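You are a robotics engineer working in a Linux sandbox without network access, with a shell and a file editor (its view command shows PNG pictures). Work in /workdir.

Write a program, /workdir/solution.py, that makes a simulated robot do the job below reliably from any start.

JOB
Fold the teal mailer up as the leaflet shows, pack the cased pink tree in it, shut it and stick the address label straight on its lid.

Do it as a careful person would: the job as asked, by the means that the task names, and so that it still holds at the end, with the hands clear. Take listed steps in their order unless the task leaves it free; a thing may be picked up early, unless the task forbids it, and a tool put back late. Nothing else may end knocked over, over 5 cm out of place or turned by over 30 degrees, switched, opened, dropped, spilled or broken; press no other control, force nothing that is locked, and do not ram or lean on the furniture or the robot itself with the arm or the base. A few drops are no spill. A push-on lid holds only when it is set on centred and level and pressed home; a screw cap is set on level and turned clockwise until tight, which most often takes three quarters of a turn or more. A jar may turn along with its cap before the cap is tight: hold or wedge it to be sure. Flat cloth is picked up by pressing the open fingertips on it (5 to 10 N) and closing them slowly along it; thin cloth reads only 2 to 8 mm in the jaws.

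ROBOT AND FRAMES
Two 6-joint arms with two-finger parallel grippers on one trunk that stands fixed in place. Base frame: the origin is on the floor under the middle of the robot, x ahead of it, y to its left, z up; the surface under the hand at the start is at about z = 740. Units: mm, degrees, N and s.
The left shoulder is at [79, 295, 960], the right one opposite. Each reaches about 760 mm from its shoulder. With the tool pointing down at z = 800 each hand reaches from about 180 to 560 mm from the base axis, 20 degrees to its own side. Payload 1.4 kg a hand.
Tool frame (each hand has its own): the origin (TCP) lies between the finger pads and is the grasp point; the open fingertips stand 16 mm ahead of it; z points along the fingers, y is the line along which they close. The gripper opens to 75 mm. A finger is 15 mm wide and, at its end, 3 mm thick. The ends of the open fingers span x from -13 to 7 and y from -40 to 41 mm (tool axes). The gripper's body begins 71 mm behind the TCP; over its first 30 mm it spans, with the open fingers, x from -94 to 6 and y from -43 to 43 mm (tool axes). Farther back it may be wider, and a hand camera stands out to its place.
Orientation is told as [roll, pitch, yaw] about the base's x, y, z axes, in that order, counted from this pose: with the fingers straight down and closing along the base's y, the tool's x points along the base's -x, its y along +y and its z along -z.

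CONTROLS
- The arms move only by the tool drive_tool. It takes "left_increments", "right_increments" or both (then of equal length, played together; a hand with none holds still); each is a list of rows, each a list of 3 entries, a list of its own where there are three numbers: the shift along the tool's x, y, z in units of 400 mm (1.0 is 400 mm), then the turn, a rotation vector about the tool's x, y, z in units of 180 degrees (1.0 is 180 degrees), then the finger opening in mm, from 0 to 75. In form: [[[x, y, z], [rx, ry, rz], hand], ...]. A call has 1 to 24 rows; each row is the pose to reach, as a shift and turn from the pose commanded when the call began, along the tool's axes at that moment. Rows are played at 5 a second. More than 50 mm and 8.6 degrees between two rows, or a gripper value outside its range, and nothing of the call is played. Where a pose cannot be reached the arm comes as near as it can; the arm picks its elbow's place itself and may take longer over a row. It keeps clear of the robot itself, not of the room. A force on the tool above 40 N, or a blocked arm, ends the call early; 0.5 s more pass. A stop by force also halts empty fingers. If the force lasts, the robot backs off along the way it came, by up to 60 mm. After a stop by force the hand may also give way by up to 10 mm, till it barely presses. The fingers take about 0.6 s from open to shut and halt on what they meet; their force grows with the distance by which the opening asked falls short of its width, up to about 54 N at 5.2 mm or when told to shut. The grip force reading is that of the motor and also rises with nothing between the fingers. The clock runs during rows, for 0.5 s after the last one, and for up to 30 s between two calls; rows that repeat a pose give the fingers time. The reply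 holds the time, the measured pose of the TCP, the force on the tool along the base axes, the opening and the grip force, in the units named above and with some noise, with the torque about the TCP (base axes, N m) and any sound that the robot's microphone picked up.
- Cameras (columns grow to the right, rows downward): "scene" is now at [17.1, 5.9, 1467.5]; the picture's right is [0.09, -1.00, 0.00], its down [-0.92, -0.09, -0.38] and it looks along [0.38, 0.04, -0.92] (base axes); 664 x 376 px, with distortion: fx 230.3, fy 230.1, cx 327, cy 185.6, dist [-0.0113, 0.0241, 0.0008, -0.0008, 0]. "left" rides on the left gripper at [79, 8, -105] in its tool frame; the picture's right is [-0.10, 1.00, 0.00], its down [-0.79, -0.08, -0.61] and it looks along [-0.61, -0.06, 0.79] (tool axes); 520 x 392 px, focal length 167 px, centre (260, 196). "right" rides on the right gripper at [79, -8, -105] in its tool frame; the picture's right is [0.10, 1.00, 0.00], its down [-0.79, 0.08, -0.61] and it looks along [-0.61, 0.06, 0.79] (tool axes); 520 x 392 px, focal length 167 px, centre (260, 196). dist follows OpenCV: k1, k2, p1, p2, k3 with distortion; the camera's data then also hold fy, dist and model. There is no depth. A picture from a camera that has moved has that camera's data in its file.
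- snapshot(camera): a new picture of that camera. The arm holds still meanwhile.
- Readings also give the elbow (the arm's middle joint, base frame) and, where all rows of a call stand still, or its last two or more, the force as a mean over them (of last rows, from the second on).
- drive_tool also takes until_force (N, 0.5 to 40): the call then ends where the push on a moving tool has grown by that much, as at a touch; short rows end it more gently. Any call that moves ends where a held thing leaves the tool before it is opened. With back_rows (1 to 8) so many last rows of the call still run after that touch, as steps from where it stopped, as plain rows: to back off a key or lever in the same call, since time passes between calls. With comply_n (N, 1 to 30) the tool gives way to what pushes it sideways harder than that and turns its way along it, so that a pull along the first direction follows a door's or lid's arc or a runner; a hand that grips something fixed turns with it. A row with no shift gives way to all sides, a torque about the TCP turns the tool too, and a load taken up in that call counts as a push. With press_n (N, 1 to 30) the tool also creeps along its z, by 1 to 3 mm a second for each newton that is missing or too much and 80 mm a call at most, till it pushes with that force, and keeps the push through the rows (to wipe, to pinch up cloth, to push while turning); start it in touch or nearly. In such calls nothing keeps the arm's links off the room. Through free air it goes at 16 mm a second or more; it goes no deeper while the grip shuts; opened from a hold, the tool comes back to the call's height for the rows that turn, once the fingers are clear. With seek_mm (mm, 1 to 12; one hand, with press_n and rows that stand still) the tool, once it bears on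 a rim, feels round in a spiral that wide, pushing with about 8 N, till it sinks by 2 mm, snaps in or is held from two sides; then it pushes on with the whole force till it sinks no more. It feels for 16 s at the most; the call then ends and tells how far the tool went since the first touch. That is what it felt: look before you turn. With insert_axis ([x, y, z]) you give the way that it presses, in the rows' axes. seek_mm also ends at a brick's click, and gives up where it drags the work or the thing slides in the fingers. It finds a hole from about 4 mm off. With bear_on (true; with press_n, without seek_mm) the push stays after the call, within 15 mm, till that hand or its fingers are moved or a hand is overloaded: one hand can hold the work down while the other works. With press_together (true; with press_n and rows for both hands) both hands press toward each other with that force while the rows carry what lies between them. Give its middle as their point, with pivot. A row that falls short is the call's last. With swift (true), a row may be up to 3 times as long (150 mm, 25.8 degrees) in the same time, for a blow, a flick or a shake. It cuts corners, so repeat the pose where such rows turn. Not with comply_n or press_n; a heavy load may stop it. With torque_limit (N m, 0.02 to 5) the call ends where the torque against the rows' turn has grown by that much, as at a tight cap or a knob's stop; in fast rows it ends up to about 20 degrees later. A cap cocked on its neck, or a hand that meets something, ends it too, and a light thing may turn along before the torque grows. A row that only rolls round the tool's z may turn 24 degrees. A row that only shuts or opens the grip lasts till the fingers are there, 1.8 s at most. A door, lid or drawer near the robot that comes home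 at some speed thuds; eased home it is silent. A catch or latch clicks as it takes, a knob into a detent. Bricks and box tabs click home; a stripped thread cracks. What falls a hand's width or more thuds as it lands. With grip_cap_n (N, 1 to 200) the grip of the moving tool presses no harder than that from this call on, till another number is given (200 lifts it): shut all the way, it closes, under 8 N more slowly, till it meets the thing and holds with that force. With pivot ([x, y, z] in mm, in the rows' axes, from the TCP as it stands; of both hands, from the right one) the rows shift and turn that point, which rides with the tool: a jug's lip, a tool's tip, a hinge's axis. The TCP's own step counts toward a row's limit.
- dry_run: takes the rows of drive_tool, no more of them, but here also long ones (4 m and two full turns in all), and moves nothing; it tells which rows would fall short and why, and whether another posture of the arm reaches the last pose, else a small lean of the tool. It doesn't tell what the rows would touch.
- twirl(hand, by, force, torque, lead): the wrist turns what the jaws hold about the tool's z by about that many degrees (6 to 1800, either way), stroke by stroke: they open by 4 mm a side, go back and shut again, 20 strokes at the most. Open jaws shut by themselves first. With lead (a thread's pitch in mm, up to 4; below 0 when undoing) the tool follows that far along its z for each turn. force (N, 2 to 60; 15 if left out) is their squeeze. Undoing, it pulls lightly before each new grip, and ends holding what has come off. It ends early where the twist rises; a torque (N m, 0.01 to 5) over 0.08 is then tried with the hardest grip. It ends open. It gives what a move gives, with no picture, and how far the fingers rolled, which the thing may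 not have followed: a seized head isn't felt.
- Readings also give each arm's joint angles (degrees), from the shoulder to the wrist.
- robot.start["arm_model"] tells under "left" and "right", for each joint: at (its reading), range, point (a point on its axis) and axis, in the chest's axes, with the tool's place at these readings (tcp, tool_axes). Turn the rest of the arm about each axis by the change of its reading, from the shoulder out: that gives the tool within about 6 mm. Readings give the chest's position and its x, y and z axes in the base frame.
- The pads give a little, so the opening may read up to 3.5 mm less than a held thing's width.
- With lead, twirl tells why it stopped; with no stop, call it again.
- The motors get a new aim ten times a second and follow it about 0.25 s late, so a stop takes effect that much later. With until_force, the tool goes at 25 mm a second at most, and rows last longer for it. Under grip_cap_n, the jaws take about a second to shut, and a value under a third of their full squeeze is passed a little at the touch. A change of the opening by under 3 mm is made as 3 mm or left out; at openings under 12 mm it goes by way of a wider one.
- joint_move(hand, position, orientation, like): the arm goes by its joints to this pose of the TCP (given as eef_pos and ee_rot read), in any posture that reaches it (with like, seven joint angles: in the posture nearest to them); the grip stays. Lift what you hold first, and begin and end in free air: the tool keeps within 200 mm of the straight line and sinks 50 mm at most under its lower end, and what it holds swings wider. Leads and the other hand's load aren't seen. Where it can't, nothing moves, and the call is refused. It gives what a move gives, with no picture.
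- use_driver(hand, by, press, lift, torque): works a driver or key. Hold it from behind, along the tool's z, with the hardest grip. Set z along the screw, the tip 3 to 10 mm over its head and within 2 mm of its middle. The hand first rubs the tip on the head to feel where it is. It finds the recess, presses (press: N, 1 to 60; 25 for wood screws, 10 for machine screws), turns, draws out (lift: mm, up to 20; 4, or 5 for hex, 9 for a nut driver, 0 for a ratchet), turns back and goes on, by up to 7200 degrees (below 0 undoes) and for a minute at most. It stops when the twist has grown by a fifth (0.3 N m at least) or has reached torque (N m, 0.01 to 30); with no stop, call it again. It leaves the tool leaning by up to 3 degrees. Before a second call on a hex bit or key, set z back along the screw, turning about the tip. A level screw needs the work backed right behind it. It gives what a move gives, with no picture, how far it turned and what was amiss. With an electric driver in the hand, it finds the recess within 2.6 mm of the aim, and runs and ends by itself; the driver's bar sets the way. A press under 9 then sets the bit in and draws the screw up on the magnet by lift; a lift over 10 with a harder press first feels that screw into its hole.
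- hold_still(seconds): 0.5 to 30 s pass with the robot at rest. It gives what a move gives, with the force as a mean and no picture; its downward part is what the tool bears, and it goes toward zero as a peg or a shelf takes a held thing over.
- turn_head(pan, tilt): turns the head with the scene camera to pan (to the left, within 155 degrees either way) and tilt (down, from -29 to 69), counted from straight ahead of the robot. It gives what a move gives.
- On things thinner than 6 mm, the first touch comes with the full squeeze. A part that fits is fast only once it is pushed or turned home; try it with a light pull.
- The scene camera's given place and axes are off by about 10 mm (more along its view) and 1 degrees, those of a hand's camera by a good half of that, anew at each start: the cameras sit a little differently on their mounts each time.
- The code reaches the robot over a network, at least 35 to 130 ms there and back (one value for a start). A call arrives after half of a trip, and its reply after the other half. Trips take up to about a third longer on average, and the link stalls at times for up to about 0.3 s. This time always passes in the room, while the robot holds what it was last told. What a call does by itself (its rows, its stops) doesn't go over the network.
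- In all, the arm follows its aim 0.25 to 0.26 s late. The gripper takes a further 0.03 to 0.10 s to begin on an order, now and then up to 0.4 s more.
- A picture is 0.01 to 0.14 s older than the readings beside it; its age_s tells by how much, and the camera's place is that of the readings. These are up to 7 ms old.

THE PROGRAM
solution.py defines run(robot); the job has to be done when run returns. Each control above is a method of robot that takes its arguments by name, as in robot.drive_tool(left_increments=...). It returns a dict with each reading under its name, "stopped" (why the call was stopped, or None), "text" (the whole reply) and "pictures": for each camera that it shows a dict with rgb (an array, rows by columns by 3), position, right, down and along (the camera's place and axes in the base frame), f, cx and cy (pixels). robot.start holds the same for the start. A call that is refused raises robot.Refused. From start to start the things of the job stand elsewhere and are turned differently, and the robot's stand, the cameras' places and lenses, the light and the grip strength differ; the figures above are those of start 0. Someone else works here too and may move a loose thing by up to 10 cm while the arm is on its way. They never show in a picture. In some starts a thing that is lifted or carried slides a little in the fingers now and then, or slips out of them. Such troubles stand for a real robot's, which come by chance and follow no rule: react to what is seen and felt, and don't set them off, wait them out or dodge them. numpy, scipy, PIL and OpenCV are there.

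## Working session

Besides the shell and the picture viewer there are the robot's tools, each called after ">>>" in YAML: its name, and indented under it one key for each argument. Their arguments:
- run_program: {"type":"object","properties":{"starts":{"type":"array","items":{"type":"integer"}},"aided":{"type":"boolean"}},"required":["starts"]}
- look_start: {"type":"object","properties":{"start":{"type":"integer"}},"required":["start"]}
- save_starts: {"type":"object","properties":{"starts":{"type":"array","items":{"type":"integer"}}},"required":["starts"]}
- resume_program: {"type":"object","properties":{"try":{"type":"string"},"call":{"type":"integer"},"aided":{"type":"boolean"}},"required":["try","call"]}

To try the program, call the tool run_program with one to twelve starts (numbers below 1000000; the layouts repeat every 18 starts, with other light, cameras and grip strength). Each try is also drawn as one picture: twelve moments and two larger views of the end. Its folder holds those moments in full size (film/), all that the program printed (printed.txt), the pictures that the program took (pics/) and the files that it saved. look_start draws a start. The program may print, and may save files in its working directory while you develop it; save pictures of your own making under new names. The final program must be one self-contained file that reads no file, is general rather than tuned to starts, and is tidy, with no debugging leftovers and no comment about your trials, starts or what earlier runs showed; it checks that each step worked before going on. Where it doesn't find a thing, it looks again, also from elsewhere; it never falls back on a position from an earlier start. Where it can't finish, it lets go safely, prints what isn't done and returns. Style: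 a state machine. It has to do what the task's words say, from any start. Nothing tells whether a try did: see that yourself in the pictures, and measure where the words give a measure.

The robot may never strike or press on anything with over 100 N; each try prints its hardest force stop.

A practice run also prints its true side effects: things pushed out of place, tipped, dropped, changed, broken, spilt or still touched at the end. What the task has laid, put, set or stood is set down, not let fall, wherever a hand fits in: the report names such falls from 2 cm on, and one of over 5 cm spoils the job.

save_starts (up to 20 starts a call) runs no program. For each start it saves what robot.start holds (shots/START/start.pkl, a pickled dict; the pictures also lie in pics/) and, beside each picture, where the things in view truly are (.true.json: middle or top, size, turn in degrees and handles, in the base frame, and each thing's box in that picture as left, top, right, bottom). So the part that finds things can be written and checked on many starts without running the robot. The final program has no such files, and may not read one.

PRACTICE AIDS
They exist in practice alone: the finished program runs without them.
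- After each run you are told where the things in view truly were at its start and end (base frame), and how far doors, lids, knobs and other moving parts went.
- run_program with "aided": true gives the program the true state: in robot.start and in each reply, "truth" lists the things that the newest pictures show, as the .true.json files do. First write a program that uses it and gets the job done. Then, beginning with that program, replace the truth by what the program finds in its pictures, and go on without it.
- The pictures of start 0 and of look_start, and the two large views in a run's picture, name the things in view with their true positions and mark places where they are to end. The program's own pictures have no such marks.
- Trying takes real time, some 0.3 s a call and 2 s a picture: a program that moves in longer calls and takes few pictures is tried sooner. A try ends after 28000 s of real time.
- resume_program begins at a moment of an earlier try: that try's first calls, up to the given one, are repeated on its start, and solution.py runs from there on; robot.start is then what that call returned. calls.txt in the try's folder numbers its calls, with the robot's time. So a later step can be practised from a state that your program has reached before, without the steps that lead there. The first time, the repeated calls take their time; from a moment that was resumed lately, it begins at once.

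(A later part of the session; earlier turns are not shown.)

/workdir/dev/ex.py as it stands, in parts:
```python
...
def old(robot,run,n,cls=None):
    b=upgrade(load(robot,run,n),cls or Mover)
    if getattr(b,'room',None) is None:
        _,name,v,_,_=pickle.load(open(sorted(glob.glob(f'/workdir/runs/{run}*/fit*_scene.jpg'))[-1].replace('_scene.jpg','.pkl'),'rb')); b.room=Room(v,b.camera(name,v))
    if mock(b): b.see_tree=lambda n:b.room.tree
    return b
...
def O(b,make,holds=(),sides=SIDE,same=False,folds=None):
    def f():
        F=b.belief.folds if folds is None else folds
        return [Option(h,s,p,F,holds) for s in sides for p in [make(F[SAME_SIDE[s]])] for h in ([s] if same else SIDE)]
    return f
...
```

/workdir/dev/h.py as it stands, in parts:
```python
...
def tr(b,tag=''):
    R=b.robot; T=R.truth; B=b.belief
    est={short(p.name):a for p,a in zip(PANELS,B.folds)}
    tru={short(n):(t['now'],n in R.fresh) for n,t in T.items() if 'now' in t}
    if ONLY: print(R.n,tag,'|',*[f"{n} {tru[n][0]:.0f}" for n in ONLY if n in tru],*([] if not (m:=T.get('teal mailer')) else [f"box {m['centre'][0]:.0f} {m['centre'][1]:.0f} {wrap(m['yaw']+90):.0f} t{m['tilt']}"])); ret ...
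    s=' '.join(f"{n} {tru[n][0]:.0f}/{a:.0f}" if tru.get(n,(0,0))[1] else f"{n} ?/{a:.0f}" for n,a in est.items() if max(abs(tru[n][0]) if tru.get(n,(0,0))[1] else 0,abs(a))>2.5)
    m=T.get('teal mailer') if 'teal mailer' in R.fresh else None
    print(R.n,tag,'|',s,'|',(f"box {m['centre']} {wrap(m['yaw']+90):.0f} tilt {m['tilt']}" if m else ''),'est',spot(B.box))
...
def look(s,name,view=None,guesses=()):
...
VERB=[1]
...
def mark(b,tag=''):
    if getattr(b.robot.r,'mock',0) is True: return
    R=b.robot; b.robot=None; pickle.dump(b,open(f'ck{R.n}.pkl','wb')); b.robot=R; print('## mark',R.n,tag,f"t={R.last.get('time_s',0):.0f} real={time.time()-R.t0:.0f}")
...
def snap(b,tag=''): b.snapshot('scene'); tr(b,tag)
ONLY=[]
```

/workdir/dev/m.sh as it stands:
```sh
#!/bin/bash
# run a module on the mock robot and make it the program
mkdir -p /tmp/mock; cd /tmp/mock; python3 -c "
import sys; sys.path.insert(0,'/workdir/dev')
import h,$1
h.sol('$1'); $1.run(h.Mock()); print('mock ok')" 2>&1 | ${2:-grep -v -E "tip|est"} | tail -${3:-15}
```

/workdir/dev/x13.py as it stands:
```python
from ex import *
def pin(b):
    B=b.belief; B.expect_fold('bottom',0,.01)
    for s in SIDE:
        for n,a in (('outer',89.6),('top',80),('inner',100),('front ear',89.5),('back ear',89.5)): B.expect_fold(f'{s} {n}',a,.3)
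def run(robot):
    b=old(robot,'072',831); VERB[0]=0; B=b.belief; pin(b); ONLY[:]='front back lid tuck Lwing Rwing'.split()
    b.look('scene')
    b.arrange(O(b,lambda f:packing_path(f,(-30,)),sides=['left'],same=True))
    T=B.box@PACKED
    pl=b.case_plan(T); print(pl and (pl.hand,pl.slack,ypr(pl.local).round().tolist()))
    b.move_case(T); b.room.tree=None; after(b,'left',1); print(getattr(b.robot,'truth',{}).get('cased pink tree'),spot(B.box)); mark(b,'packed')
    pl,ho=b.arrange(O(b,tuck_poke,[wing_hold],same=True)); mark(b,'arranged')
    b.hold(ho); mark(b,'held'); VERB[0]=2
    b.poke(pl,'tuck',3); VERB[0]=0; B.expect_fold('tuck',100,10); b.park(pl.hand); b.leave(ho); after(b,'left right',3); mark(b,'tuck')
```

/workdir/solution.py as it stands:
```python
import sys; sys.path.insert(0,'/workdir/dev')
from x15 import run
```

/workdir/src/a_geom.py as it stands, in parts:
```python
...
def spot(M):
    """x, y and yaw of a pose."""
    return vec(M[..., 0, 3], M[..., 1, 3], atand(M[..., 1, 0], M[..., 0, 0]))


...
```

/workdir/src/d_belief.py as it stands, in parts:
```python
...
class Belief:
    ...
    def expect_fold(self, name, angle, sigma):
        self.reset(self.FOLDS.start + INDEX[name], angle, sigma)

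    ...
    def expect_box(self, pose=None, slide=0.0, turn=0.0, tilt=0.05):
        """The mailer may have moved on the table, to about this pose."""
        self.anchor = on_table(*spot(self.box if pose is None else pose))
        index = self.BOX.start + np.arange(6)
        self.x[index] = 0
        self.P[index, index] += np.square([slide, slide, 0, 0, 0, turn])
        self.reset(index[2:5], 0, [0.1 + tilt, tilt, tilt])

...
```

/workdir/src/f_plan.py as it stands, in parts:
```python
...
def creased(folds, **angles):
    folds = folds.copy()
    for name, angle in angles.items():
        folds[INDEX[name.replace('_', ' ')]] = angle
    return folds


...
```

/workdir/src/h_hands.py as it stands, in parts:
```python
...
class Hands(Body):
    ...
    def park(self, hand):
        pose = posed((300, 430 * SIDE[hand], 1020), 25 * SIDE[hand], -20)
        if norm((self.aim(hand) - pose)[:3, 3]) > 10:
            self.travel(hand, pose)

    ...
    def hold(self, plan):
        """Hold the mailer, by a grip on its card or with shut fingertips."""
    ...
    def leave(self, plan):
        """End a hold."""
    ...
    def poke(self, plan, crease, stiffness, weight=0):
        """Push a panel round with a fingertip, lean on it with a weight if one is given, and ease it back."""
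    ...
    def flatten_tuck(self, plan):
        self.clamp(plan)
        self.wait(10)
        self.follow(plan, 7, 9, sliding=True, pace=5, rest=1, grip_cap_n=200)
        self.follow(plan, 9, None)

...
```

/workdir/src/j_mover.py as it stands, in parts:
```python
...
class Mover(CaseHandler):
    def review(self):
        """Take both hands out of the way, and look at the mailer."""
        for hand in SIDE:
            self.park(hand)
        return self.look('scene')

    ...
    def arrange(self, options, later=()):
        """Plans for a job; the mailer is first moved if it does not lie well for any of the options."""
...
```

```bash
cd /workdir; cat src/e_body.py src/d_belief.py
```

```text
from contextlib import suppress
from scipy.sparse import csgraph, csr_array
from scipy.spatial.distance import cdist
from dd_room import *

# ---------------------------------------------------------------------------
# Moving the arms to true poses, and looking
# ---------------------------------------------------------------------------

RAISED = np.array([-20, -5, 90, 75, 90, 0.0])   # joint angles of an arm that is high over the table


class Trouble(Exception):
    """A step has not gone as it should."""


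class Slip(Trouble):
    """What a hand held has left it."""


class Stroke:
    """Poses for a tool to pass, with its opening and the force that its point `at` exerts at each."""

    def __init__(self, poses, gap=None, force=(0, 0, 0), at=None):
        self.poses, self.at = np.reshape(poses, (-1, 4, 4)), at
        self.gaps = None if gap is None else np.broadcast_to(gap, len(self.poses))
        self.forces = np.broadcast_to(force, (len(self.poses), 3))


class Arm:
    def __init__(self, hand, start):
        self.hand, self.gap, self.held = hand, 75.0, np.zeros((0, 4))
        self.read(start)
        self.adopt()
        self.given_mount = inv(self.measured) @ View(start['pictures'][hand]).given
        self.mount = self.given_mount

    def read(self, reply):
        R = Rotation.from_euler('xyz', reply[f'{self.hand}_ee_rot'], degrees=True)
        self.measured = shift(reply[f'{self.hand}_eef_pos']) @ spin(R.as_rotvec(degrees=True)) @ DOWN
        self.q = inverse(self.hand, self.measured)
        self.opening = reply[f'{self.hand}_finger_gap']

    def adopt(self):
        """Take the measured pose as the commanded one."""
        self.command, self.goal = self.measured, self.q
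        self.force, self.contact, self.lead = np.zeros(3), TIP, np.zeros(6)

    @property
    def load(self):
        """Torques of the motors beyond the arm's weight."""
        return STIFFNESS * np.radians(inverse(self.hand, self.command) - self.q)

    def lead_rows(self, goals):
        """How far each joint's command has to be ahead of it, against friction."""
        leads = []
        for step in np.diff(np.vstack([self.goal, goals]), axis=0):
            moving = abs(step) > 0.02
            self.lead = np.where(moving, np.clip(self.lead + 2 * step, -FRICTION, FRICTION), self.lead)
            leads.append(self.lead)
        return np.array(leads)


def loaded(hand, q, contact, force):
    """The joint commands with which a point of the tool exerts a force while the arm stands at q."""
    torques = (levers(hand, q, apply(forward(hand, q), contact)) @ force[..., None])[..., 0]
    return q + torques * (FLEX + np.degrees(1 / STIFFNESS))


def plate_distance(points):
    return (points @ PLATE[:, :3].T + PLATE[:, 3]).max(-1)


def ball_distance(points, centres, radii):
    flat = points.reshape(-1, 3)
    parts = np.array_split(flat, 1 + len(flat) * len(radii) // 10 ** 6)
    return np.concatenate([(cdist(part, centres) - radii).min(1) for part in parts]).reshape(points.shape[:-1])


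def row_count(A, B, pace, turn):
    return int(np.ceil(max(norm(B[:3, 3] - A[:3, 3]) / pace, norm(rotvec(inv(A) @ B)) / turn, 1e-6)))


class Body:
    """The robot together with what is believed about it and the mailer."""

    def __init__(self, robot):
        self.robot, self.belief, self.room = robot, Belief(), None
        self.arms = {hand: Arm(hand, robot.start) for hand in SIDE}
        self.random, self.clicks = np.random.default_rng(0), 0

    def call(self, control, **arguments):
        try:
            reply = getattr(self.robot, control)(**arguments)
        except self.robot.Refused as refusal:
            raise Trouble(f'{control} was refused: {refusal}')
        if 'time_s' in reply:
            for arm in self.arms.values():
                arm.read(reply)
        self.clicks += sum(line.count('click') for line in reply['text'].splitlines() if line.startswith('heard'))
        return reply

    def tool(self, hand):
        arm = self.arms[hand]
        return self.belief.tool(hand, arm.q, arm.load)

    def aim(self, hand):
        return self.belief.tool(hand, self.arms[hand].goal)

    def balls_at(self, hand, q, gap, load=0):
        """Balls that cover an arm and what it holds."""
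        (centres, radii), held = self.belief.balls(hand, q, gap, load), self.arms[hand].held
        return np.concatenate([centres, carry(self.belief.tool(hand, q, load), held[:, :3])], -2), np.r_[radii, held[:, 3]]

    def balls(self, hand):
        arm = self.arms[hand]
        return self.balls_at(hand, arm.q, max(arm.opening, 0), arm.load)

    def wait(self, seconds):
        for part in np.diff(np.linspace(0, seconds, int(np.ceil(seconds / 30)) + 1)):
            self.call('hold_still', seconds=float(part))

    def play(self, tracks, rest=0, **options):
        """Play rows of (joint goals, openings, forces) for one hand or both; returns the replies' text."""
        commands, gaps = {}, {}
        for hand, (goals, openings, forces) in tracks.items():
            arm = self.arms[hand]
            q = loaded(hand, goals, arm.contact, forces) + arm.lead_rows(goals)
            commands[hand] = np.concatenate([[arm.command], forward(hand, np.clip(q, Q_MIN + 1, Q_MAX - 1))])
            gaps[hand] = np.clip(openings, 0, 75)
            arm.goal, arm.gap, arm.force = goals[-1], gaps[hand][-1], forces[-1]
        rows = []
        for i in range(len(goals)):
            count = max(row_count(C[i], C[i + 1], 48, 8.4) for C in commands.values())
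            rows += [{hand: (blend(C[i], C[i + 1], (k + 1) / count), gaps[hand][i]) for hand, C in commands.items()}
                     for k in range(count)]
        rows += rest * rows[-1:]
        text = ''
        for first in range(0, len(rows), 24):
            chunk = rows[first:first + 24]
            for hand in tracks:
                steps = inv(self.arms[hand].command) @ np.array([row[hand][0] for row in chunk])
                options[f'{hand}_increments'] = [
                    [(step[:3, 3] / 400).tolist(), (rotvec(step) / 180).tolist(), float(row[hand][1])]
                    for step, row in zip(steps, chunk)]
            reply = self.call('drive_tool', **options)
            text += reply['text']
            if reply['stopped'] or 'out of reach' in reply['text']:
                for hand in tracks:
                    self.arms[hand].adopt()
                reason = reply['stopped'] or 'out of reach'
                raise (Slip if 'left the tool' in reason else Trouble)(f'a move ended early: {reason}')
            for hand in tracks:
                self.arms[hand].command = chunk[-1][hand][0]
        return text

    def move(self, strokes, pace=20, turn=5, rest=0, **options):
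        """Move the tools along straight lines through the poses of their strokes."""
        keys = {}
        for hand, stroke in strokes.items():
            arm = self.arms[hand]
            arm.contact = arm.contact if stroke.at is None else stroke.at
            gaps = np.full(len(stroke.poses), arm.gap) if stroke.gaps is None else stroke.gaps
            keys[hand] = (np.concatenate([[self.aim(hand)], stroke.poses]), np.r_[arm.gap, gaps],
                          np.vstack([arm.force, stroke.forces]))
        parts = {hand: [] for hand in keys}
        for i in range(len(stroke.poses)):
            count = max(max(row_count(poses[i], poses[i + 1], pace, turn), int(norm(forces[i + 1] - forces[i]) / 5))
                        for poses, _, forces in keys.values())
            t = np.arange(1, count + 1) / count
            for hand, (poses, gaps, forces) in keys.items():
                goals = self.belief.joints(hand, blend(poses[i], poses[i + 1], t))
                if joint_margin(goals).min() < -6:
                    raise Trouble(f'the {hand} hand cannot follow its path')
                parts[hand].append((goals, gaps[i] + t * (gaps[i + 1] - gaps[i]),
                                    forces[i] + t[:, None] * (forces[i + 1] - forces[i])))
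        return self.play({hand: [np.concatenate(p) for p in zip(*parts[hand])] for hand in parts}, rest, **options)

    def go(self, hand, poses, gap=None, force=(0, 0, 0), at=None, sliding=False, **options):
        """Move one tool. Where card is meant to be sliding in the fingers, a stop for that is passed over."""
        stroke = Stroke(poses, gap, force, at)
        for _ in range(4 * sliding):
            with suppress(Slip):
                return self.move({hand: stroke}, **options)
            stroke = Stroke(stroke.poses[-1], None if gap is None else stroke.gaps[-1], stroke.forces[-1])
        return self.move({hand: stroke}, **options)

    def grip(self, hand, gap, rest=3, **options):
        arm = self.arms[hand]
        return self.play({hand: (arm.goal[None], np.array([gap]), arm.force[None])}, rest, **options)

    def settle(self, hand, pose=None, within=0.8):
        """In free air, trim the command until the fingertips are where they should be."""
        arm = self.arms[hand]
        if pose is not None:
            self.go(hand, pose, rest=1)
        for _ in range(4):
            if norm(apply(arm.measured, TIP) - apply(forward(hand, arm.goal), TIP)) < within:
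                return
            miss = arm.goal - arm.q
            arm.lead = np.clip(arm.lead + miss + 0.5 * FRICTION * np.sign(miss) * (abs(miss) > 0.08), -1.2, 1.2)
            self.grip(hand, arm.gap, rest=1)

    def distances(self, centres, others):
        """Distances of points from the room, the plate and the other arm's balls."""
        room = self.room.distance(centres) if self.room else centres[..., 2] - TABLE
        return room, plate_distance(centres), ball_distance(centres, *others) - 10

    def clearance(self, hand, q, gap):
        """Distances of an arm at the readings q from the mailer, the room, the plate and the other arm."""
        centres, radii = self.balls_at(hand, q, gap)
        card = card_distance(self.belief.box @ folded(self.belief.folds), centres).min(0)
        return (np.stack([card, *self.distances(centres, self.balls(OTHER[hand]))], -2) - radii).min(-1)

    def free_way(self, hand, start, end, gap):
        """Joint angles that lead through free air from one posture to another, by a road map whose roads are
        checked as they are needed. Near its ends the way may be about as tight as they are."""
        ends = np.array([start, end])
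        tight, tools = np.minimum(self.clearance(hand, ends, gap), 25), self.belief.tool(hand, ends)
        marks = np.array([TIP, WRIST_CENTRE])

        def lack(q):
            if not len(q):
                return np.zeros(0)
            away = norm(carry(self.belief.tool(hand, q), marks)[:, None] - carry(tools, marks)).mean(-1)
            needed = np.minimum((tight + away[..., None] / 8).min(1) - 3, 22)
            return np.maximum((needed - self.clearance(hand, q, gap)).max(1), -joint_margin(q))

        def road(a, b):
            return np.linspace(a, b, int(abs(b - a).max() / 1.5) + 2)[1:]

        if lack(road(start, end)).max() <= 0:
            return road(start, end)
        height, lean = grid((15, 40, 90, 150), (0, 0.5, 1)).T[..., None]
        above = shift(0, 0, (1 - lean) * height) @ tools @ shift(0, 0, -lean * height)
        share = np.array([0.15, 0.3, 0.6, 1])[:, None, None]
        nodes = np.vstack([ends, *self.belief.joints(hand, above), *(ends + share * (RAISED - ends)),
                           *(ends + share * (RAISED - ends) * (0, 1, 1, 1, 0, 0))])
        for allowed in (0, 0, 0, 3, 6, 12):
            nodes = nodes[(lack(nodes) <= allowed) | (np.arange(len(nodes)) < 2)]
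            nodes = nodes[np.r_[:min(len(nodes), 40), max(len(nodes) - 40, 40):len(nodes)]]
            lengths, checked = cdist(*2 * [nodes * (1, 1, 1, 0.6, 0.6, 0.4)]) ** 1.2 + 8, set()
            first, second = np.triu_indices(len(nodes), 1)
            for t in (0.5, 0.25, 0.75):
                free = lack(nodes[first] + t * (nodes[second] - nodes[first])) <= allowed
                lengths[first[~free], second[~free]] = lengths[second[~free], first[~free]] = 0
                first, second = first[free], second[free]
            for _ in range(100):
                before, chain = csgraph.dijkstra(lengths, indices=1, return_predecessors=True)[1], [0]
                while chain[-1] not in (1, -9999):
                    chain.append(before[chain[-1]])
                if chain[-1] != 1:
                    break
                for a, b in zip(chain, chain[1:]):
                    if (a, b) not in checked and lack(road(nodes[a], nodes[b])).max() > allowed:
                        lengths[a, b] = lengths[b, a] = 0
                        break
                    checked.add((a, b))
                else:
                    return np.vstack([road(nodes[a], nodes[b]) for a, b in zip(chain, chain[1:])])
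            seeds = ends[self.random.integers(2, size=80)]
            seeds += self.random.random((80, 1)) ** 2 * (nodes[self.random.integers(len(nodes), size=80)] - seeds)
            steps = self.random.normal((0, -0.4, -0.4, 0, 0, 0), 1, seeds.shape) * self.random.uniform(2, 15, (80, 1))
            nodes = np.vstack([nodes, seeds + steps])
        raise Trouble(f'no free way for the {hand} hand')

    def travel(self, hand, pose, gap=None):
        """Take a hand through free air to a pose."""
        arm = self.arms[hand]
        gap = arm.gap if gap is None else gap
        start, end = arm.goal, self.belief.joints(hand, pose)
        if joint_margin(end) < 0:
            raise Trouble(f'the {hand} hand cannot reach its place')
        if gap < arm.gap - 3:
            self.grip(hand, gap, rest=2)
        q = self.free_way(hand, start, end, arm.opening if len(arm.held) else arm.gap)
        tools = forward(hand, np.vstack([start, q]))
        effort = np.cumsum(np.maximum(norm(np.diff(tools[:, :3, 3], axis=0)) / 36,
                                      norm(rotvec(inv(tools[:-1]) @ tools[1:])) / 8))
        marks = np.linspace(0, effort[-1], int(effort[-1]) + 2)[1:]
        q = vec(*[np.interp(marks, np.r_[0, effort], column) for column in np.vstack([start, q]).T])
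        self.play({hand: (q, np.full(len(q), arm.gap), np.zeros((len(q), 3)))}, rest=1)
        if gap != arm.gap:
            self.grip(hand, gap, rest=2)

    def snapshot(self, camera):
        return View(self.call('snapshot', camera=camera)['pictures'][camera])

    def camera(self, name, view, x=None):
        """The true pose of the camera that took a picture just now."""
        if name == 'scene':
            return self.belief.scene(view.given, x)
        arm = self.arms[name]
        return self.belief.tool(name, inverse(name, view.given @ inv(arm.given_mount)), arm.load, x) @ arm.mount

    def fit(self, name, view):
        parts = [self.balls(hand) for hand in SIDE]
        riding = np.concatenate([np.full(len(radii), hand == name) for hand, (_, radii) in zip(SIDE, parts)])
        noise = np.repeat((0.3, 0.03) if name == 'scene' else (0.7, 0.15), 3)
        return self.belief.fit(view, lambda x: self.camera(name, view, x),
                               [np.concatenate(p) for p in zip(*parts)], riding, noise)

    def look(self, name, view=None, guesses=()):
        """Learn from a picture if the mailer fits it. Each guess (crease angles by name) is tried too;
        a poor fit is tried again with more doubt and from other first guesses."""
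        view, belief = view or self.snapshot(name), self.belief
        belief.doubt()
        prior, spread, best = belief.x, belief.P, None
        loose = np.r_[belief.BOX, belief.FOLDS]
        for attempt in range(-len(guesses) - 1, 7):
            if attempt >= 0 and best.share > 0.8:
                break
            belief.x, belief.P = prior.copy(), spread.copy()
            if attempt >= 0:
                belief.doubt(3 + 2 * min(attempt, 4))
            if attempt >= 2:
                belief.x[loose] += self.random.multivariate_normal(0 * loose, belief.P[np.ix_(loose, loose)] / 2)
            if attempt < -1:
                for crease, angle in guesses[attempt + 1].items():
                    belief.expect_fold(crease, angle, 8)
            for _ in range(3):
                fit = self.fit(name, view)
                fit.start, step = (belief.x, belief.P), fit.gain @ fit.change
                if abs(step).max() < 3:
                    break
                belief.x = belief.x + step
            fit.merit = fit.share * fit.agrees.sum() / (1.1 if attempt >= 0 else 1)
            if best is None or fit.merit > best.merit:
                best = fit
        best.good = best.share > 0.55 and best.agrees.sum() > 30
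        belief.x, belief.P = best.start if best.good else (prior, spread)
        if best.good:
            belief.accept(best)
        return best
from c_sight import *

# ---------------------------------------------------------------------------
# What is believed about the arms, the cameras and the mailer: one Kalman filter
# ---------------------------------------------------------------------------

PLATE = np.array([(1, 0, 0, -165), (-1, 0, 0, -80), (0, 1, 0, -410), (0, -1, 0, -410), (0, 0, 1, -852),
                  (0, 0, -1, 785)], float)   # the plate that carries both arms


class Belief:
    JOINTS = {'left': slice(0, 6), 'right': slice(6, 12)}
    SEAT = {'left': slice(12, 18), 'right': slice(18, 24)}
    STAND, SCENE, BOX, FOLDS = slice(24, 30), slice(30, 36), slice(36, 42), slice(42, 42 + len(PANELS))

    def __init__(self):
        sigma = np.r_[2 * [1.5, 1.5, 1.5, 2, 2, 2], 2 * [1.5, 1.5, 1.5, 0.3, 0.3, 0.3], 5, 5, 5, 0.5, 0.7, 0.5,
                      10, 10, 14, 1, 1, 1, 20, 20, 0.1, 0.03, 0.03, 4, np.full(len(PANELS), 0.2)]
        self.x, self.P = np.zeros(len(sigma)), np.diag(sigma ** 2)
        self.x[self.STAND][4] = -0.6
        self.anchor = on_table(0, 0, 0)

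    def seat(self, hand, x):
        return nudge(x[..., self.STAND], (60, 0, 960)) @ nudge(x[..., self.SEAT[hand]], shoulder(hand))

    def links_at(self, hand, q, load, x=None):
        """The angles that the links truly have at the readings q."""
        x = self.x if x is None else x
        return q + x[..., self.JOINTS[hand]] - FLEX * (weight_torque(hand, q) + load)

    def tool(self, hand, q, load=0, x=None):
        x = self.x if x is None else x
        return self.seat(hand, x) @ forward(hand, self.links_at(hand, q, load, x))

    def joints(self, hand, M):
        """The readings at which the unloaded tool truly has the pose M."""
        q = inverse(hand, inv(self.seat(hand, self.x)) @ M) - self.x[self.JOINTS[hand]]
        return q + FLEX * weight_torque(hand, q)

    def balls(self, hand, q, gap, load=0):
        centres, radii = arm_balls(hand, self.links_at(hand, q, load), gap)
        return apply(self.seat(hand, self.x), centres), radii

    def scene(self, given, x=None):
        return given @ nudge((self.x if x is None else x)[..., self.SCENE])

    def box_at(self, x):
        return self.anchor @ nudge(x[..., self.BOX])

    @property
    def box(self):
        return self.box_at(self.x)

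    @property
    def folds(self):
        return self.x[self.FOLDS]

    def fold(self, name):
        return self.folds[INDEX[name]]

    def reset(self, index, value, sigma):
        self.x[index], self.P[index, :], self.P[:, index] = value, 0, 0
        self.P[index, index] = np.square(sigma)

    def expect_fold(self, name, angle, sigma):
        self.reset(self.FOLDS.start + INDEX[name], angle, sigma)

    def doubt(self, scale=1.0):
        """Creases that have been bent creep, and the mailer is easily nudged."""
        bent = np.minimum(abs(self.folds), 50)
        bent[INDEX['lid']] = bent[INDEX['back']] / 2
        index = np.r_[self.BOX, self.FOLDS]
        self.P[index, index] += np.square(scale * np.r_[0.15, 0.15, 0, 0, 0, 0.1, 0.1 + bent / 35])

    def expect_box(self, pose=None, slide=0.0, turn=0.0, tilt=0.05):
        """The mailer may have moved on the table, to about this pose."""
        self.anchor = on_table(*spot(self.box if pose is None else pose))
        index = self.BOX.start + np.arange(6)
        self.x[index] = 0
        self.P[index, index] += np.square([slide, slide, 0, 0, 0, turn])
        self.reset(index[2:5], 0, [0.1 + tilt, tilt, tilt])

    def fit(self, view, camera_at, balls, riding, noise):
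        """Fit the mailer to a picture. camera_at(x) is the camera's pose for states x;
        balls hide things, and those marked riding move with the camera."""
        states = self.x + 1e-3 * np.vstack([0 * self.x, np.eye(len(self.x))])
        cameras = inv(self.box_at(states)) @ camera_at(states)
        about = apply(cameras[0], (0, 0, 120))
        moves = cameras[1:] @ inv(cameras[0])
        H = np.c_[1e3 * (apply(moves, about) - about), 1e3 * rotvec(moves), np.eye(len(self.x))[:, self.FOLDS]].T
        prior = H @ self.P @ H.T + np.diag(np.r_[noise, np.full(len(PANELS), 0.2)] ** 2)
        centres = apply(inv(self.box), balls[0])

        def hiders(moved):
            return np.where(riding[:, None], apply(moved, centres), centres), balls[1]

        fit = Fit(view, cameras[0], self.folds, prior, about, hiders)
        fit.gain, fit.prior = self.P @ H.T @ inv(prior), prior
        return fit

    def accept(self, fit):
        self.x = self.x + fit.gain @ fit.change
        self.P = self.P - fit.gain @ (fit.prior - fit.spread) @ fit.gain.T
```

```bash
cd /workdir; cat dev/h.py src/i_case.py; cat dev/x14.py
```

```text
"development harness: logging, checkpoints, truth"
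import sys,pickle,os,time,glob,copy; sys.path[:0]=['/workdir/src','/workdir/dev']
from e_body import *
import e_body
np.set_printoptions(precision=1,suppress=True,linewidth=220)
class Logged:
    def __init__(s,robot,n=0): s.r=robot; s.n=n; s.start=robot.start; s.Refused=robot.Refused; s.truth={}; s.last=robot.start; s.note(robot.start); s.t0=time.time(); s.fresh=[]
    def note(s,r):
        s.fresh=[t['name'] for t in r.get('truth',[])]
        for t in r.get('truth',[]): s.truth[t['name']]=t
    def __getattr__(s,k):
        f=getattr(s.r,k)
        def g(**a):
            s.n+=1; r=f(**a); s.note(r)
            if 'time_s' in r: s.last=r
            for l in r['text'].split('\n'):
                if any(w in l for w in('reach','sound','heard','click','thud')): print('  !!',s.n,l[:200])
            if r.get('stopped'): print('  STOP',s.n,r['stopped'])
            return r
        return g
def short(n): return n.replace('teal mailer ','').replace('left ','L').replace('right ','R').replace(' wall','').replace('wall ','').replace(' flap','').replace('lid wing','wing').replace('front ear','fear').replace('back ear','bear')
def tr(b,tag=''):
    R=b.robot; T=R.truth; B=b.belief
    est={short(p.name):a for p,a in zip(PANELS,B.folds)}
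    tru={short(n):(t['now'],n in R.fresh) for n,t in T.items() if 'now' in t}
    if ONLY: print(R.n,tag,'|',*[f"{n} {tru[n][0]:.0f}" for n in ONLY if n in tru],*([] if not (m:=T.get('teal mailer')) else [f"box {m['centre'][0]:.0f} {m['centre'][1]:.0f} {wrap(m['yaw']+90):.0f} t{m['tilt']}"])); return
    s=' '.join(f"{n} {tru[n][0]:.0f}/{a:.0f}" if tru.get(n,(0,0))[1] else f"{n} ?/{a:.0f}" for n,a in est.items() if max(abs(tru[n][0]) if tru.get(n,(0,0))[1] else 0,abs(a))>2.5)
    m=T.get('teal mailer') if 'teal mailer' in R.fresh else None
    print(R.n,tag,'|',s,'|',(f"box {m['centre']} {wrap(m['yaw']+90):.0f} tilt {m['tilt']}" if m else ''),'est',spot(B.box))
def tip(b,h,tag='',at=TIP):
    M=inv(b.belief.box)@b.tool(h); A=inv(b.belief.box)@b.aim(h); r=b.robot.last
    print(b.robot.n,tag,h[0],'tip',apply(M,at),'err',apply(M,at)-apply(A,at),'F',np.array(r.get(h+'_mean force',r[h+'_ft_force'])),'gap',r[h+'_finger_gap'],r[h+'_grasp_force'])
def draw(view,fit,z=1):
    im=cv2.resize(view.rgb[...,::-1].clip(0,255).astype(np.uint8),None,fx=z,fy=z,interpolation=cv2.INTER_CUBIC)
    if fit.rims:
        for u,g in zip(fit.rims.pixels,fit.agrees): cv2.circle(im,tuple(int(v) for v in (u+.5)*z),1 if z>1 else 0,(0,255,255) if g else (0,0,255),-1)
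    return im
_look=Body.look
def look(s,name,view=None,guesses=()):
    R=s.robot
    if not isinstance(R,Logged): return _look(s,name,view,guesses)
    view=view or s.snapshot(name)
    if getattr(R.r,'mock',0) is True: return NoFit()
    s.robot=None; pickle.dump((s,name,view,R.truth,R.fresh),open(f'fit{R.n:03d}.pkl','wb')); s.robot=R
    f=_look(s,name,view,guesses)
    cv2.imwrite(f'fit{R.n:03d}_{name}.jpg',draw(view,f,2))
    if VERB[0] or f.share<.6: print('   fit',R.n,name,f'{f.share:.2f}',f.agrees.sum())
    if VERB[0]: tr(s)
    return f
VERB=[1]
Body.look=look
def mark(b,tag=''):
    if getattr(b.robot.r,'mock',0) is True: return
    R=b.robot; b.robot=None; pickle.dump(b,open(f'ck{R.n}.pkl','wb')); b.robot=R; print('## mark',R.n,tag,f"t={R.last.get('time_s',0):.0f} real={time.time()-R.t0:.0f}")
def load(robot,run,n):
    f=glob.glob(f'/workdir/runs/{run}*/ck{n}.pkl')+glob.glob(f'/workdir/runs/{run}*/fit{n:03d}.pkl'); b=pickle.load(open(f[0],'rb'))
    if isinstance(b,tuple): b=b[0]
    b.robot=Logged(robot,n); return b
Arm.contact=TIP
class Refused(Exception): pass
class Mock:
    "perfectly tracking robot without pictures"
    Refused=Refused; mock=True; case=False
    def __init__(s): s.start=pickle.load(open('/workdir/shots/8/start.pkl','rb')); s.t=0; s.rows=[]; s.b=None; s.cmd={h:Arm(h,s.start).command for h in SIDE}; s.gap={h:75 for h in SIDE}
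    def reply(s):
        r={'time_s':s.t,'stopped':None,'text':''}
        for h in SIDE:
            M=s.cmd[h]
            if s.b and norm(s.b.arms[h].force)>0: M=forward(h,s.b.arms[h].goal)
            r.update({h+'_eef_pos':M[:3,3],h+'_ee_rot':Rotation.from_matrix((M@DOWN)[:3,:3]).as_euler('xyz',degrees=True),h+'_finger_gap':max(s.gap[h],50 if s.case else 2.2),h+'_ft_force':[0,0,0],h+'_grasp_force':0})
        return r
    def hold_still(s,seconds): s.t+=seconds; return s.reply()
    def turn_head(s,**k): return s.reply()
    def snapshot(s,camera):
        p=dict(s.start['pictures'][camera])
        if camera in SIDE:
            C=s.cmd[camera]@Arm(camera,s.start).given_mount; p.update(position=C[:3,3],right=C[:3,0],down=C[:3,1],along=C[:3,2])
        return {'pictures':{camera:p},'text':''}
    def drive_tool(s,**k):
        if 'grip_cap_n' in k: s.case=k['grip_cap_n']==18
        for h in SIDE:
            R=k.get(h+'_increments')
            if not R: continue
            assert len(R)<=24
            M=np.array([s.cmd[h]@shift(np.array(r[0])*400)@spin(np.array(r[1])*180) for r in R]); q=inverse(h,M)
            c,rad=arm_balls(h,q,np.array([r[2] for r in R])); d=((c@PLATE[:,:3].T+PLATE[:,3]).max(-1)-rad).min()
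            if s.b:
                cl=s.b.clearance(h,s.b.arms[h].goal,R[-1][2])
                if cl[1]<-2 or cl[3]<-8: print('  MOCK clear',h,cl)
            if joint_margin(q).min()<1.5 or d<3: print('  MOCK limit',h,joint_margin(q).min().round(1),'plate',d.round(1),q[joint_margin(q).argmin()])
            s.cmd[h]=M[-1]; s.gap[h]=R[-1][2]
        s.t+=.2*len(R or k.get('left_increments'))+.5; return s.reply()
class NoFit:
    share=1.;good=True;agrees=np.ones(99,bool);rims=None;change=np.zeros(23);gain=np.zeros((59,23));prior=spread=np.eye(23)
    def support(s,n): return 50,50
_load=load
def load(robot,run,n):
    b=_load(robot,run,n)
    if getattr(robot,'mock',0) is True: robot.b=b; robot.cmd={h:b.arms[h].command for h in SIDE}
    return b
def sol(mod): open('/workdir/solution.py','w').write(f"import sys; sys.path.insert(0,'/workdir/dev')\nfrom {mod} import run\n")
def upgrade(b,cls): b.__class__=cls; return b
def snap(b,tag=''): b.snapshot('scene'); tr(b,tag)
ONLY=[]
from h_hands import *

# ---------------------------------------------------------------------------
# Moving the tree's case
# ---------------------------------------------------------------------------

CASE_BALLS = np.c_[grid((-35, -12, 12, 35), (-10, 10), (18, 24)), np.full(16, 18)]
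WORK_CENTRE = np.array([380, 50])


class CaseHandler(Hands):
    def see_tree(self, name):
        view = self.snapshot(name)
        return find_tree(view, self.camera(name, view))

    def case_plan(self, target):
        """The best way to bring the case to a pose, or None."""
        tree, box = self.room.tree, self.belief.box
        path, self.room.tree = case_path(self.belief.folds, inv(box) @ tree, inv(box) @ target), None
        plans = [Plan(self, hand, 'left', path, box, self.balls(OTHER[hand])) for hand in SIDE]
        self.room.tree = tree
        return min((plan for plan in plans if plan.slack > -2), key=lambda plan: plan.cost, default=None)

    def lay_bys(self):
        """Free places for the case, those farthest from the work first."""
        places = on_table(*grid(np.arange(self.room.edge + 45, 680, 15), np.arange(100, 520, 15), np.arange(0, 180, 15)).T)
        rim = carry(places, np.vstack([outline(54, 30, 20, 5), outline(22, 48, 20, 3)]))
        card = card_distance(self.belief.box @ folded(self.belief.folds), rim).min(0)
        free = np.minimum(self.room.obstacles(rim, tree=False), card - 10).min(1)
        away = norm(rim[..., :2] - WORK_CENTRE).min(1)
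        order = np.argsort(-np.minimum(away, 380) - np.minimum(free, 40))
        order = order[(free[order] > 12) & (rim[order, :, 0].min(1) > self.room.edge + 12)]
        holds = places[order, None] @ posed((0, 0, 25), *choices((0, 180), (-30, 0, 30)), at=PAD)
        order = order[joint_margin(self.belief.joints('left', holds)).max(1) > 8]
        return places[order]

    def move_case(self, target):
        """Pick the case up where it is seen to lie, and set it down at a pose."""
        for _ in range(5):
            plan = self.case_plan(target)
            if plan is None:
                raise Trouble('no hand can move the case')
            hand, arm, believed = plan.hand, self.arms[plan.hand], self.room.tree
            self.travel(hand, plan.poses[0], 75)
            self.settle(hand)
            seen = self.see_tree(hand)
            if seen is None:
                raise Trouble('the case is not where it was')
            self.room.tree = seen
            if norm(spot(inv(believed) @ seen)) < 8:
                break
        poses = plan.poses
        grasp = self.room.tree @ inv(believed) @ poses[1]
        self.go(hand, [grasp @ shift(0, 0, -45), grasp], pace=12, rest=1)
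        self.grip(hand, 0, rest=6, grip_cap_n=18)
        if not 45 < arm.opening < 60:
            raise Trouble('the fingers have missed the case')
        self.room.tree, inside = None, inv(poses[2]) @ target
        arm.held = np.c_[carry(inside, CASE_BALLS[:, :3]), CASE_BALLS[:, 3]]
        self.go(hand, shift(0, 0, 20) @ grasp, pace=10)
        self.travel(hand, shift(0, 0, 20) @ poses[2])
        self.settle(hand, shift(0, 0, 8) @ poses[2])
        self.go(hand, poses[2], force=pressing(2), pace=5, rest=1)
        self.go(hand, self.tool(hand))
        self.grip(hand, 63, rest=3, grip_cap_n=200)
        arm.held, self.room.tree = arm.held[:0], target
        self.go(hand, poses[3])
from x13 import *
def run(robot):
    b=old(robot,'073',897); VERB[0]=0; B=b.belief; ONLY[:]='lid tuck Lwing Rwing'.split()
    pl,ho=b.arrange(O(b,tuck_poke,[wing_hold],same=True,sides=['left']))
    b.hold(ho); mark(b,'held'); VERB[0]=2
    b.poke(pl,'tuck',6); VERB[0]=0; B.expect_fold('tuck',100,10); b.park(pl.hand); b.leave(ho); after(b,'left right',3); mark(b,'tuck')
```

```bash
cd /workdir; cat > dev/x16.py <<'E'
from x13 import *
def wings(b,s,F=None): return O(b,wing_poke,[corner_hold],same=True,sides=[s],folds=F)
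def run(robot):
    b=old(robot,'075',946); VERB[0]=0; B=b.belief; ONLY[:]='back lid tuck Lwing Rwing'.split(); B.expect_fold('tuck',74,5); b.look('scene')
    F=creased(B.folds,tuck=101)
    pl,ho=b.arrange(O(b,tuck_clamp,same=True),[wings(b,s,F)() for s in SIDE])
    b.flatten_tuck(pl); B.expect_fold('tuck',101,3); B.expect_box(None,8,3); b.review(); tr(b,'flat'); print(spot(B.box)); mark(b,'tuck')
    for s in SIDE:
        pl,ho=b.arrange(wings(b,s),[wings(b,OTHER[s])()]); VERB[0]=2
        b.hold(ho); snap(b,f'held {b.arms[ho.hand].opening}'); mark(b,'held')
        b.poke(pl,'left wing',3); VERB[0]=0; B.expect_fold(f'{s} wing',85,5); b.park(pl.hand); b.leave(ho); B.expect_box(None,8,3); b.review(); tr(b,'wing'); print(spot(B.box)); mark(b,s)
E
dev/m.sh x16 "grep -v est" 20
```

```text
Traceback (most recent call last):
  File "<string>", line 4, in <module>
    h.sol('x16'); x16.run(h.Mock()); print('mock ok')
                  ~~~~~~~^^^^^^^^^^
  File "/workdir/dev/x16.py", line 10, in run
    b.hold(ho); snap(b,f'held {b.arms[ho.hand].opening}'); mark(b,'held')
    ~~~~~~^^^^
  File "/workdir/src/h_hands.py", line 53, in hold
    self.take_card(plan)
    ~~~~~~~~~~~~~~^^^^^^
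  File "/workdir/src/h_hands.py", line 133, in take_card
    raise Trouble('the fingers have missed the card')
e_body.Trouble: the fingers have missed the card
 use left left 16 [[-90.0, -28.0, -2.0], [-90.0, -28.0, -2.0]] at [356.9 -19.9  10.9]
963 flat |
[356.9 -19.9  10.9]
 use left left 2 [[45.0, 40.0, -50.0], [45.0, 20.0, -60.0]] hold [ 40.4  -9.2 148.9] [ 90. -15.  -3.] 15 at [356.9 -19.9  10.9]
```

```bash
cd /workdir; sed -i "s/s.case=k\['grip_cap_n'\]==18/s.case=k['grip_cap_n'] in (18,14)/" dev/h.py; dev/m.sh x16 "grep -v est" 20
```

```text
 use left left 16 [[-90.0, -28.0, -2.0], [-90.0, -28.0, -2.0]] at [356.9 -19.9  10.9]
963 flat |
[356.9 -19.9  10.9]
 use left left 2 [[45.0, 40.0, -50.0], [45.0, 20.0, -60.0]] hold [ 40.4  -9.2 148.9] [ 90. -15.  -3.] 15 at [356.9 -19.9  10.9]
974 held 50 |
1000 wing |
[356.9 -19.9  10.9]
 use right right 1 [[-15.0, 10.0, 60.0], [-15.0, -20.0, 60.0]] hold [ 40.4   9.2 148.9] [-90. -15.   3.] 16 at [356.9 -19.9  10.9]
1011 held 50 |
1034 wing |
[356.9 -19.9  10.9]
mock ok
```

>>> resume_program:
  try: "075"
  call: 946
  aided: true

```text
refused: try: one of 065_start8, 066_start8, 067_start8, 068_start8, 069_start8, 070_start8, 071_start8, 072_start8, 073_start8, 074_start8, 075_start8, 076_start8
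```

>>> resume_program:
  try: "075_start8"
  call: 946
  aided: true

```text
start 8: the program ran to its end; ended at 1791 s after 116 calls; force stops 0; side effects: none; picture: runs/077_start8/film.png
truly, at the start (base frame, mm): teal mailer middle [401.0, 14.0, 741.0], turned -96.0 degrees; cased pink tree middle [578.0, 191.0, 760.0], turned 142.0 degrees; teal mailer inside top [405.0, 14.0, 743.0], turned -96.0 degrees; address label middle [566.0, -280.0, 815.0], turned -73.0 degrees; orange carnelian tree middle [371.0, 485.0, 772.0], turned -90.0 degrees; yellow citrine tree middle [406.0, 425.0, 772.0], turned -90.0 degrees; purple amethyst tree middle [451.0, 485.0, 772.0], turned -90.0 degrees; blue sodalite tree middle [486.0, 425.0, 772.0], turned -90.0 degrees; stepped side middle [483.0, 551.0, 850.0], turned -90.0 degrees; stepped side middle [483.0, 599.0, 850.0], turned -90.0 degrees; slotted block middle [484.0, 575.0, 750.0], turned -90.0 degrees; green aventurine tree middle [536.0, 485.0, 772.0], turned -90.0 degrees; new roller middle [531.0, -750.0, 766.0], turned -90.0 degrees; roller cradle middle [531.0, -745.0, 752.0], turned -90.0 degrees; red garnet tree middle [571.0, 425.0, 772.0], turned -90.0 degrees; teal mailer left inner wall middle [421.0, 195.0, 741.0], turned to 0.0 degrees (shut 90.0, open 0.0)
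truly, at the end (base frame, mm): teal mailer middle [330.0, -19.0, 741.0], turned -79.0 degrees; cased pink tree middle [332.0, -18.0, 763.0], turned 101.0 degrees; teal mailer inside top [334.0, -18.0, 743.0], turned -79.0 degrees; address label middle [566.0, -280.0, 815.0], turned -73.0 degrees; orange carnelian tree middle [371.0, 485.0, 772.0], turned -90.0 degrees; yellow citrine tree middle [406.0, 425.0, 772.0], turned -90.0 degrees; purple amethyst tree middle [451.0, 485.0, 772.0], turned -90.0 degrees; blue sodalite tree middle [486.0, 425.0, 772.0], turned -90.0 degrees; stepped side middle [483.0, 551.0, 850.0], turned -90.0 degrees; stepped side middle [483.0, 599.0, 850.0], turned -90.0 degrees; green aventurine tree middle [536.0, 485.0, 772.0], turned -90.0 degrees; slotted block middle [484.0, 575.0, 750.0], turned -90.0 degrees; red garnet tree middle [571.0, 425.0, 772.0], turned -90.0 degrees; teal mailer right lid wing middle [392.0, -86.0, 860.0], turned to 87.8 degrees (shut 90.0, open 0.0); teal mailer right wall top middle [346.0, -102.0, 800.0], turned to 80.5 degrees (shut 90.0, open 0.0); teal mailer left lid wing middle [374.0, 89.0, 858.0], turned to 15.2 degrees (shut 90.0, open 0.0)
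truly, parts that move: teal mailer left inner wall turns from 90 (shut) to 0 (open) degrees: 0 at the start, 0 to 100.1 on the way, 100 at the end; teal mailer right lid wing turns from 90 (shut) to 0 (open) degrees: 0.5 at the start, 0.5 to 153.3 on the way, 87.8 at the end; teal mailer left lid wing turns from 90 (shut) to 0 (open) degrees: 0.5 at the start, 0.5 to 31.7 on the way, 15.2 at the end; teal mailer right wall top turns from 90 (shut) to 0 (open) degrees: 80.4 at the start, 80.4 to 80.5 on the way, 80.5 at the end; teal mailer tuck flap turns from 90 (shut) to 0 (open) degrees: 73.9 at the start, 73.9 to 172 on the way, 98.8 at the end; teal mailer lid turns from 90 (shut) to 0 (open) degrees: 0.7 at the start, -5.3 to 4 on the way, -1.1 at the end; teal mailer left wall top turns from 90 (shut) to 0 (open) degrees: 79.1 at the start, 79.1 to 79.1 on the way, 79.1 at the end; teal mailer back wall turns from 90 (shut) to 0 (open) degrees: 85.5 at the start, 85.5 to 85.6 on the way, 85.5 at the end
 [ 52.7 110.7 123.7] | back 86 lid -3 tuck 108 Lwing 18 Rwing 0 box 342 -21 12 t0
994 lag 1.8 push 3.4 gap 0.0 tip [ 43.8 102.  125.3] | back 86 lid -5 tuck 111 Lwing 20 Rwing 0 box 332 -27 13 t0
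996 lag 1.7 push 4.2 gap 0.0 tip [ 44.6  90.3 128.6] | back 86 lid -5 tuck 112 Lwing 20 Rwing 0 box 329 -29 14 t0
998 lag -0.9 push 4.5 gap 0.0 tip [ 45.   79.7 129.2] | back 86 lid -5 tuck 112 Lwing 26 Rwing 0 box 329 -34 14 t0
1000 lag -4.1 push 4.5 gap 0.0 tip [ 50.9  69.7 129.2] | back 86 lid -5 tuck 113 Lwing 28 Rwing 0 box 334 -40 13 t0
1002 lag -13.1 push 3.9 gap 0.0 tip [ 58.4  57.7 133.7] | back 86 lid -4 tuck 114 Lwing 32 Rwing 0 box 336 -42 12 t0
1004 lag -14.5 push 0.3 gap 0.0 tip [ 60.4  50.6 130.7] | back 86 lid -4 tuck 115 Lwing 31 Rwing 0 box 336 -44 11 t0
1013 wing | back 86 lid -3 tuck 93 Lwing 15 Rwing 0 box 337 -24 11 t0
[337.9 -31.5  11.3]
## mark 1013 left t=1722 real=176
 use right right 0 [[-15.0, 10.0, 60.0], [-15.0, -20.0, 60.0]] hold [ 46.1   9.2 149.1] [-90. -15.   1.] 16 at [337.9 -31.5  11.3]
   fit 1016 left 0.68 239
1016  | back 86 lid -1 tuck 93 Lwing 15 Rwing 0 box 337 -24 11 t0
1027 held 51.6 | back 86 lid 0 tuck 93 Lwing 15 Rwing 0 box 337 -24 11 t0
## mark 1027 held t=1749 real=205
   fit 1030 right 0.71 175
1030  | back 86 lid 0 tuck 94 Lwing 15 Rwing 0 box 337 -24 11 t0
1037 lag -0.5 push 0.0 gap 0.0 tip [  76.  -117.2  119.6] | back 86 lid 0 tuck 94 Lwing 15 Rwing 2 box 337 -24 11 t0
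1039 lag 3.9 push 0.6 gap 0.0 tip [  67.8 -116.4  120.2] | back 86 lid 0 tuck 94 Lwing 15 Rwing 12 box 337 -24 11 t0
1041 lag 4.1 push 1.8 gap 0.0 tip [  57.  -111.3  121.9] | back 86 lid -0 tuck 95 Lwing 15 Rwing 23 box 334 -23 10 t0
1043 lag 1.6 push 2.9 gap 0.0 tip [  46.3 -102.3  123. ] | back 86 lid -3 tuck 97 Lwing 15 Rwing 38 box 326 -22 10 t0
1045 lag -2.3 push 3.6 gap 0.0 tip [ 36.3 -89.9 124.3] | back 86 lid -3 tuck 97 Lwing 15 Rwing 70 box 326 -21 10 t0
1047 lag -2.9 push 3.4 gap 0.0 tip [ 31.2 -77.2 125.5] | back 86 lid -3 tuck 97 Lwing 15 Rwing 94 box 326 -21 10 t0
1049 lag 0.4 push 2.8 gap 0.0 tip [ 33.4 -66.8 124.4] | back 86 lid -3 tuck 97 Lwing 15 Rwing 113 box 326 -21 10 t0
1051 lag -1.6 push 3.3 gap 0.0 tip [ 34.4 -49.4 123.3] | back 86 lid -3 tuck 98 Lwing 15 Rwing 131 box 330 -19 11 t0
1053 lag -1.6 push 2.9 gap 0.0 tip [ 43.  -40.9 123. ] | back 86 lid -3 tuck 98 Lwing 15 Rwing 153 box 330 -19 11 t0
1062 wing | back 86 lid -1 tuck 99 Lwing 15 Rwing 88 box 330 -19 11 t0
[333.  -24.9  10.7]
## mark 1062 right t=1791 real=283
```

```bash
cd /workdir; head -30 runs/077_start8/printed.txt | cut -c1-200; ls runs/077_start8 | head -60 | tr '\n' ' '
```

```text
 use left left 16 [[-90.0, -28.0, -2.0], [-90.0, -28.0, -2.0]] at [357.2 -19.9  10.9]
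966 flat | back 86 lid -0 tuck 104 Lwing 0 Rwing 0 box 356 -13 10 t0
[357.9 -20.2  10. ]
## mark 966 tuck t=1653 real=55
 use left left 2 [[45.0, 40.0, -50.0], [45.0, 20.0, -60.0]] hold [ 42.6  -9.2 149.3] [ 90. -15.  -1.] 12 at [357.9 -20.2  10. ]
   fit 969 right 0.70 195
969  | back 86 lid -0 tuck 104 Lwing 0 Rwing 0 box 356 -13 10 t0
978 held 51.6 | back 86 lid -1 tuck 106 Lwing 0 Rwing 0 box 355 -13 10 t0
## mark 978 held t=1678 real=84
   fit 981 left 0.78 276
981  | back 86 lid -1 tuck 106 Lwing 0 Rwing 0 box 355 -13 10 t0
988 lag 3.8 push 0.0 gap 0.0 tip [ 77.1 118.2 122.6] | back 86 lid -1 tuck 106 Lwing 6 Rwing 0 box 355 -13 10 t0
990 lag 3.3 push 1.4 gap 0.0 tip [ 63.7 116.6 123.5] | back 86 lid -1 tuck 107 Lwing 12 Rwing 0 box 350 -16 11 t0
992 lag 3.5 push 2.3 gap 0.0 tip [ 52.7 110.7 123.7] | back 86 lid -3 tuck 108 Lwing 18 Rwing 0 box 342 -21 12 t0
994 lag 1.8 push 3.4 gap 0.0 tip [ 43.8 102.  125.3] | back 86 lid -5 tuck 111 Lwing 20 Rwing 0 box 332 -27 13 t0
996 lag 1.7 push 4.2 gap 0.0 tip [ 44.6  90.3 128.6] | back 86 lid -5 tuck 112 Lwing 20 Rwing 0 box 329 -29 14 t0
998 lag -0.9 push 4.5 gap 0.0 tip [ 45.   79.7 129.2] | back 86 lid -5 tuck 112 Lwing 26 Rwing 0 box 329 -34 14 t0
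1000 lag -4.1 push 4.5 gap 0.0 tip [ 50.9  69.7 129.2] | back 86 lid -5 tuck 113 Lwing 28 Rwing 0 box 334 -40 13 t0
1002 lag -13.1 push 3.9 gap 0.0 tip [ 58.4  57.7 133.7] | back 86 lid -4 tuck 114 Lwing 32 Rwing 0 box 336 -42 12 t0
1004 lag -14.5 push 0.3 gap 0.0 tip [ 60.4  50.6 130.7] | back 86 lid -4 tuck 115 Lwing 31 Rwing 0 box 336 -44 11 t0
1013 wing | back 86 lid -3 tuck 93 Lwing 15 Rwing 0 box 337 -24 11 t0
[337.9 -31.5  11.3]
## mark 1013 left t=1722 real=176
 use right right 0 [[-15.0, 10.0, 60.0], [-15.0, -20.0, 60.0]] hold [ 46.1   9.2 149.1] [-90. -15.   1.] 16 at [337.9 -31.5  11.3]
   fit 1016 left 0.68 239
1016  | back 86 lid -1 tuck 93 Lwing 15 Rwing 0 box 337 -24 11 t0
1027 held 51.6 | back 86 lid 0 tuck 93 Lwing 15 Rwing 0 box 337 -24 11 t0
## mark 1027 held t=1749 real=205
   fit 1030 right 0.71 175
1030  | back 86 lid 0 tuck 94 Lwing 15 Rwing 0 box 337 -24 11 t0
calls.txt ck1013.pkl ck1027.pkl ck1062.pkl ck966.pkl ck978.pkl film film.png fit1013.pkl fit1013_scene.jpg fit1016.pkl fit1016_left.jpg fit1030.pkl fit1030_right.jpg fit1062.pkl fit1062_scene.jpg fit947.pkl fit947_scene.jpg fit950.pkl fit950_left.jpg fit966.pkl fit966_scene.jpg fit969.pkl fit969_right.jpg fit981.pkl fit981_left.jpg pics printed.txt solution.py 
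```

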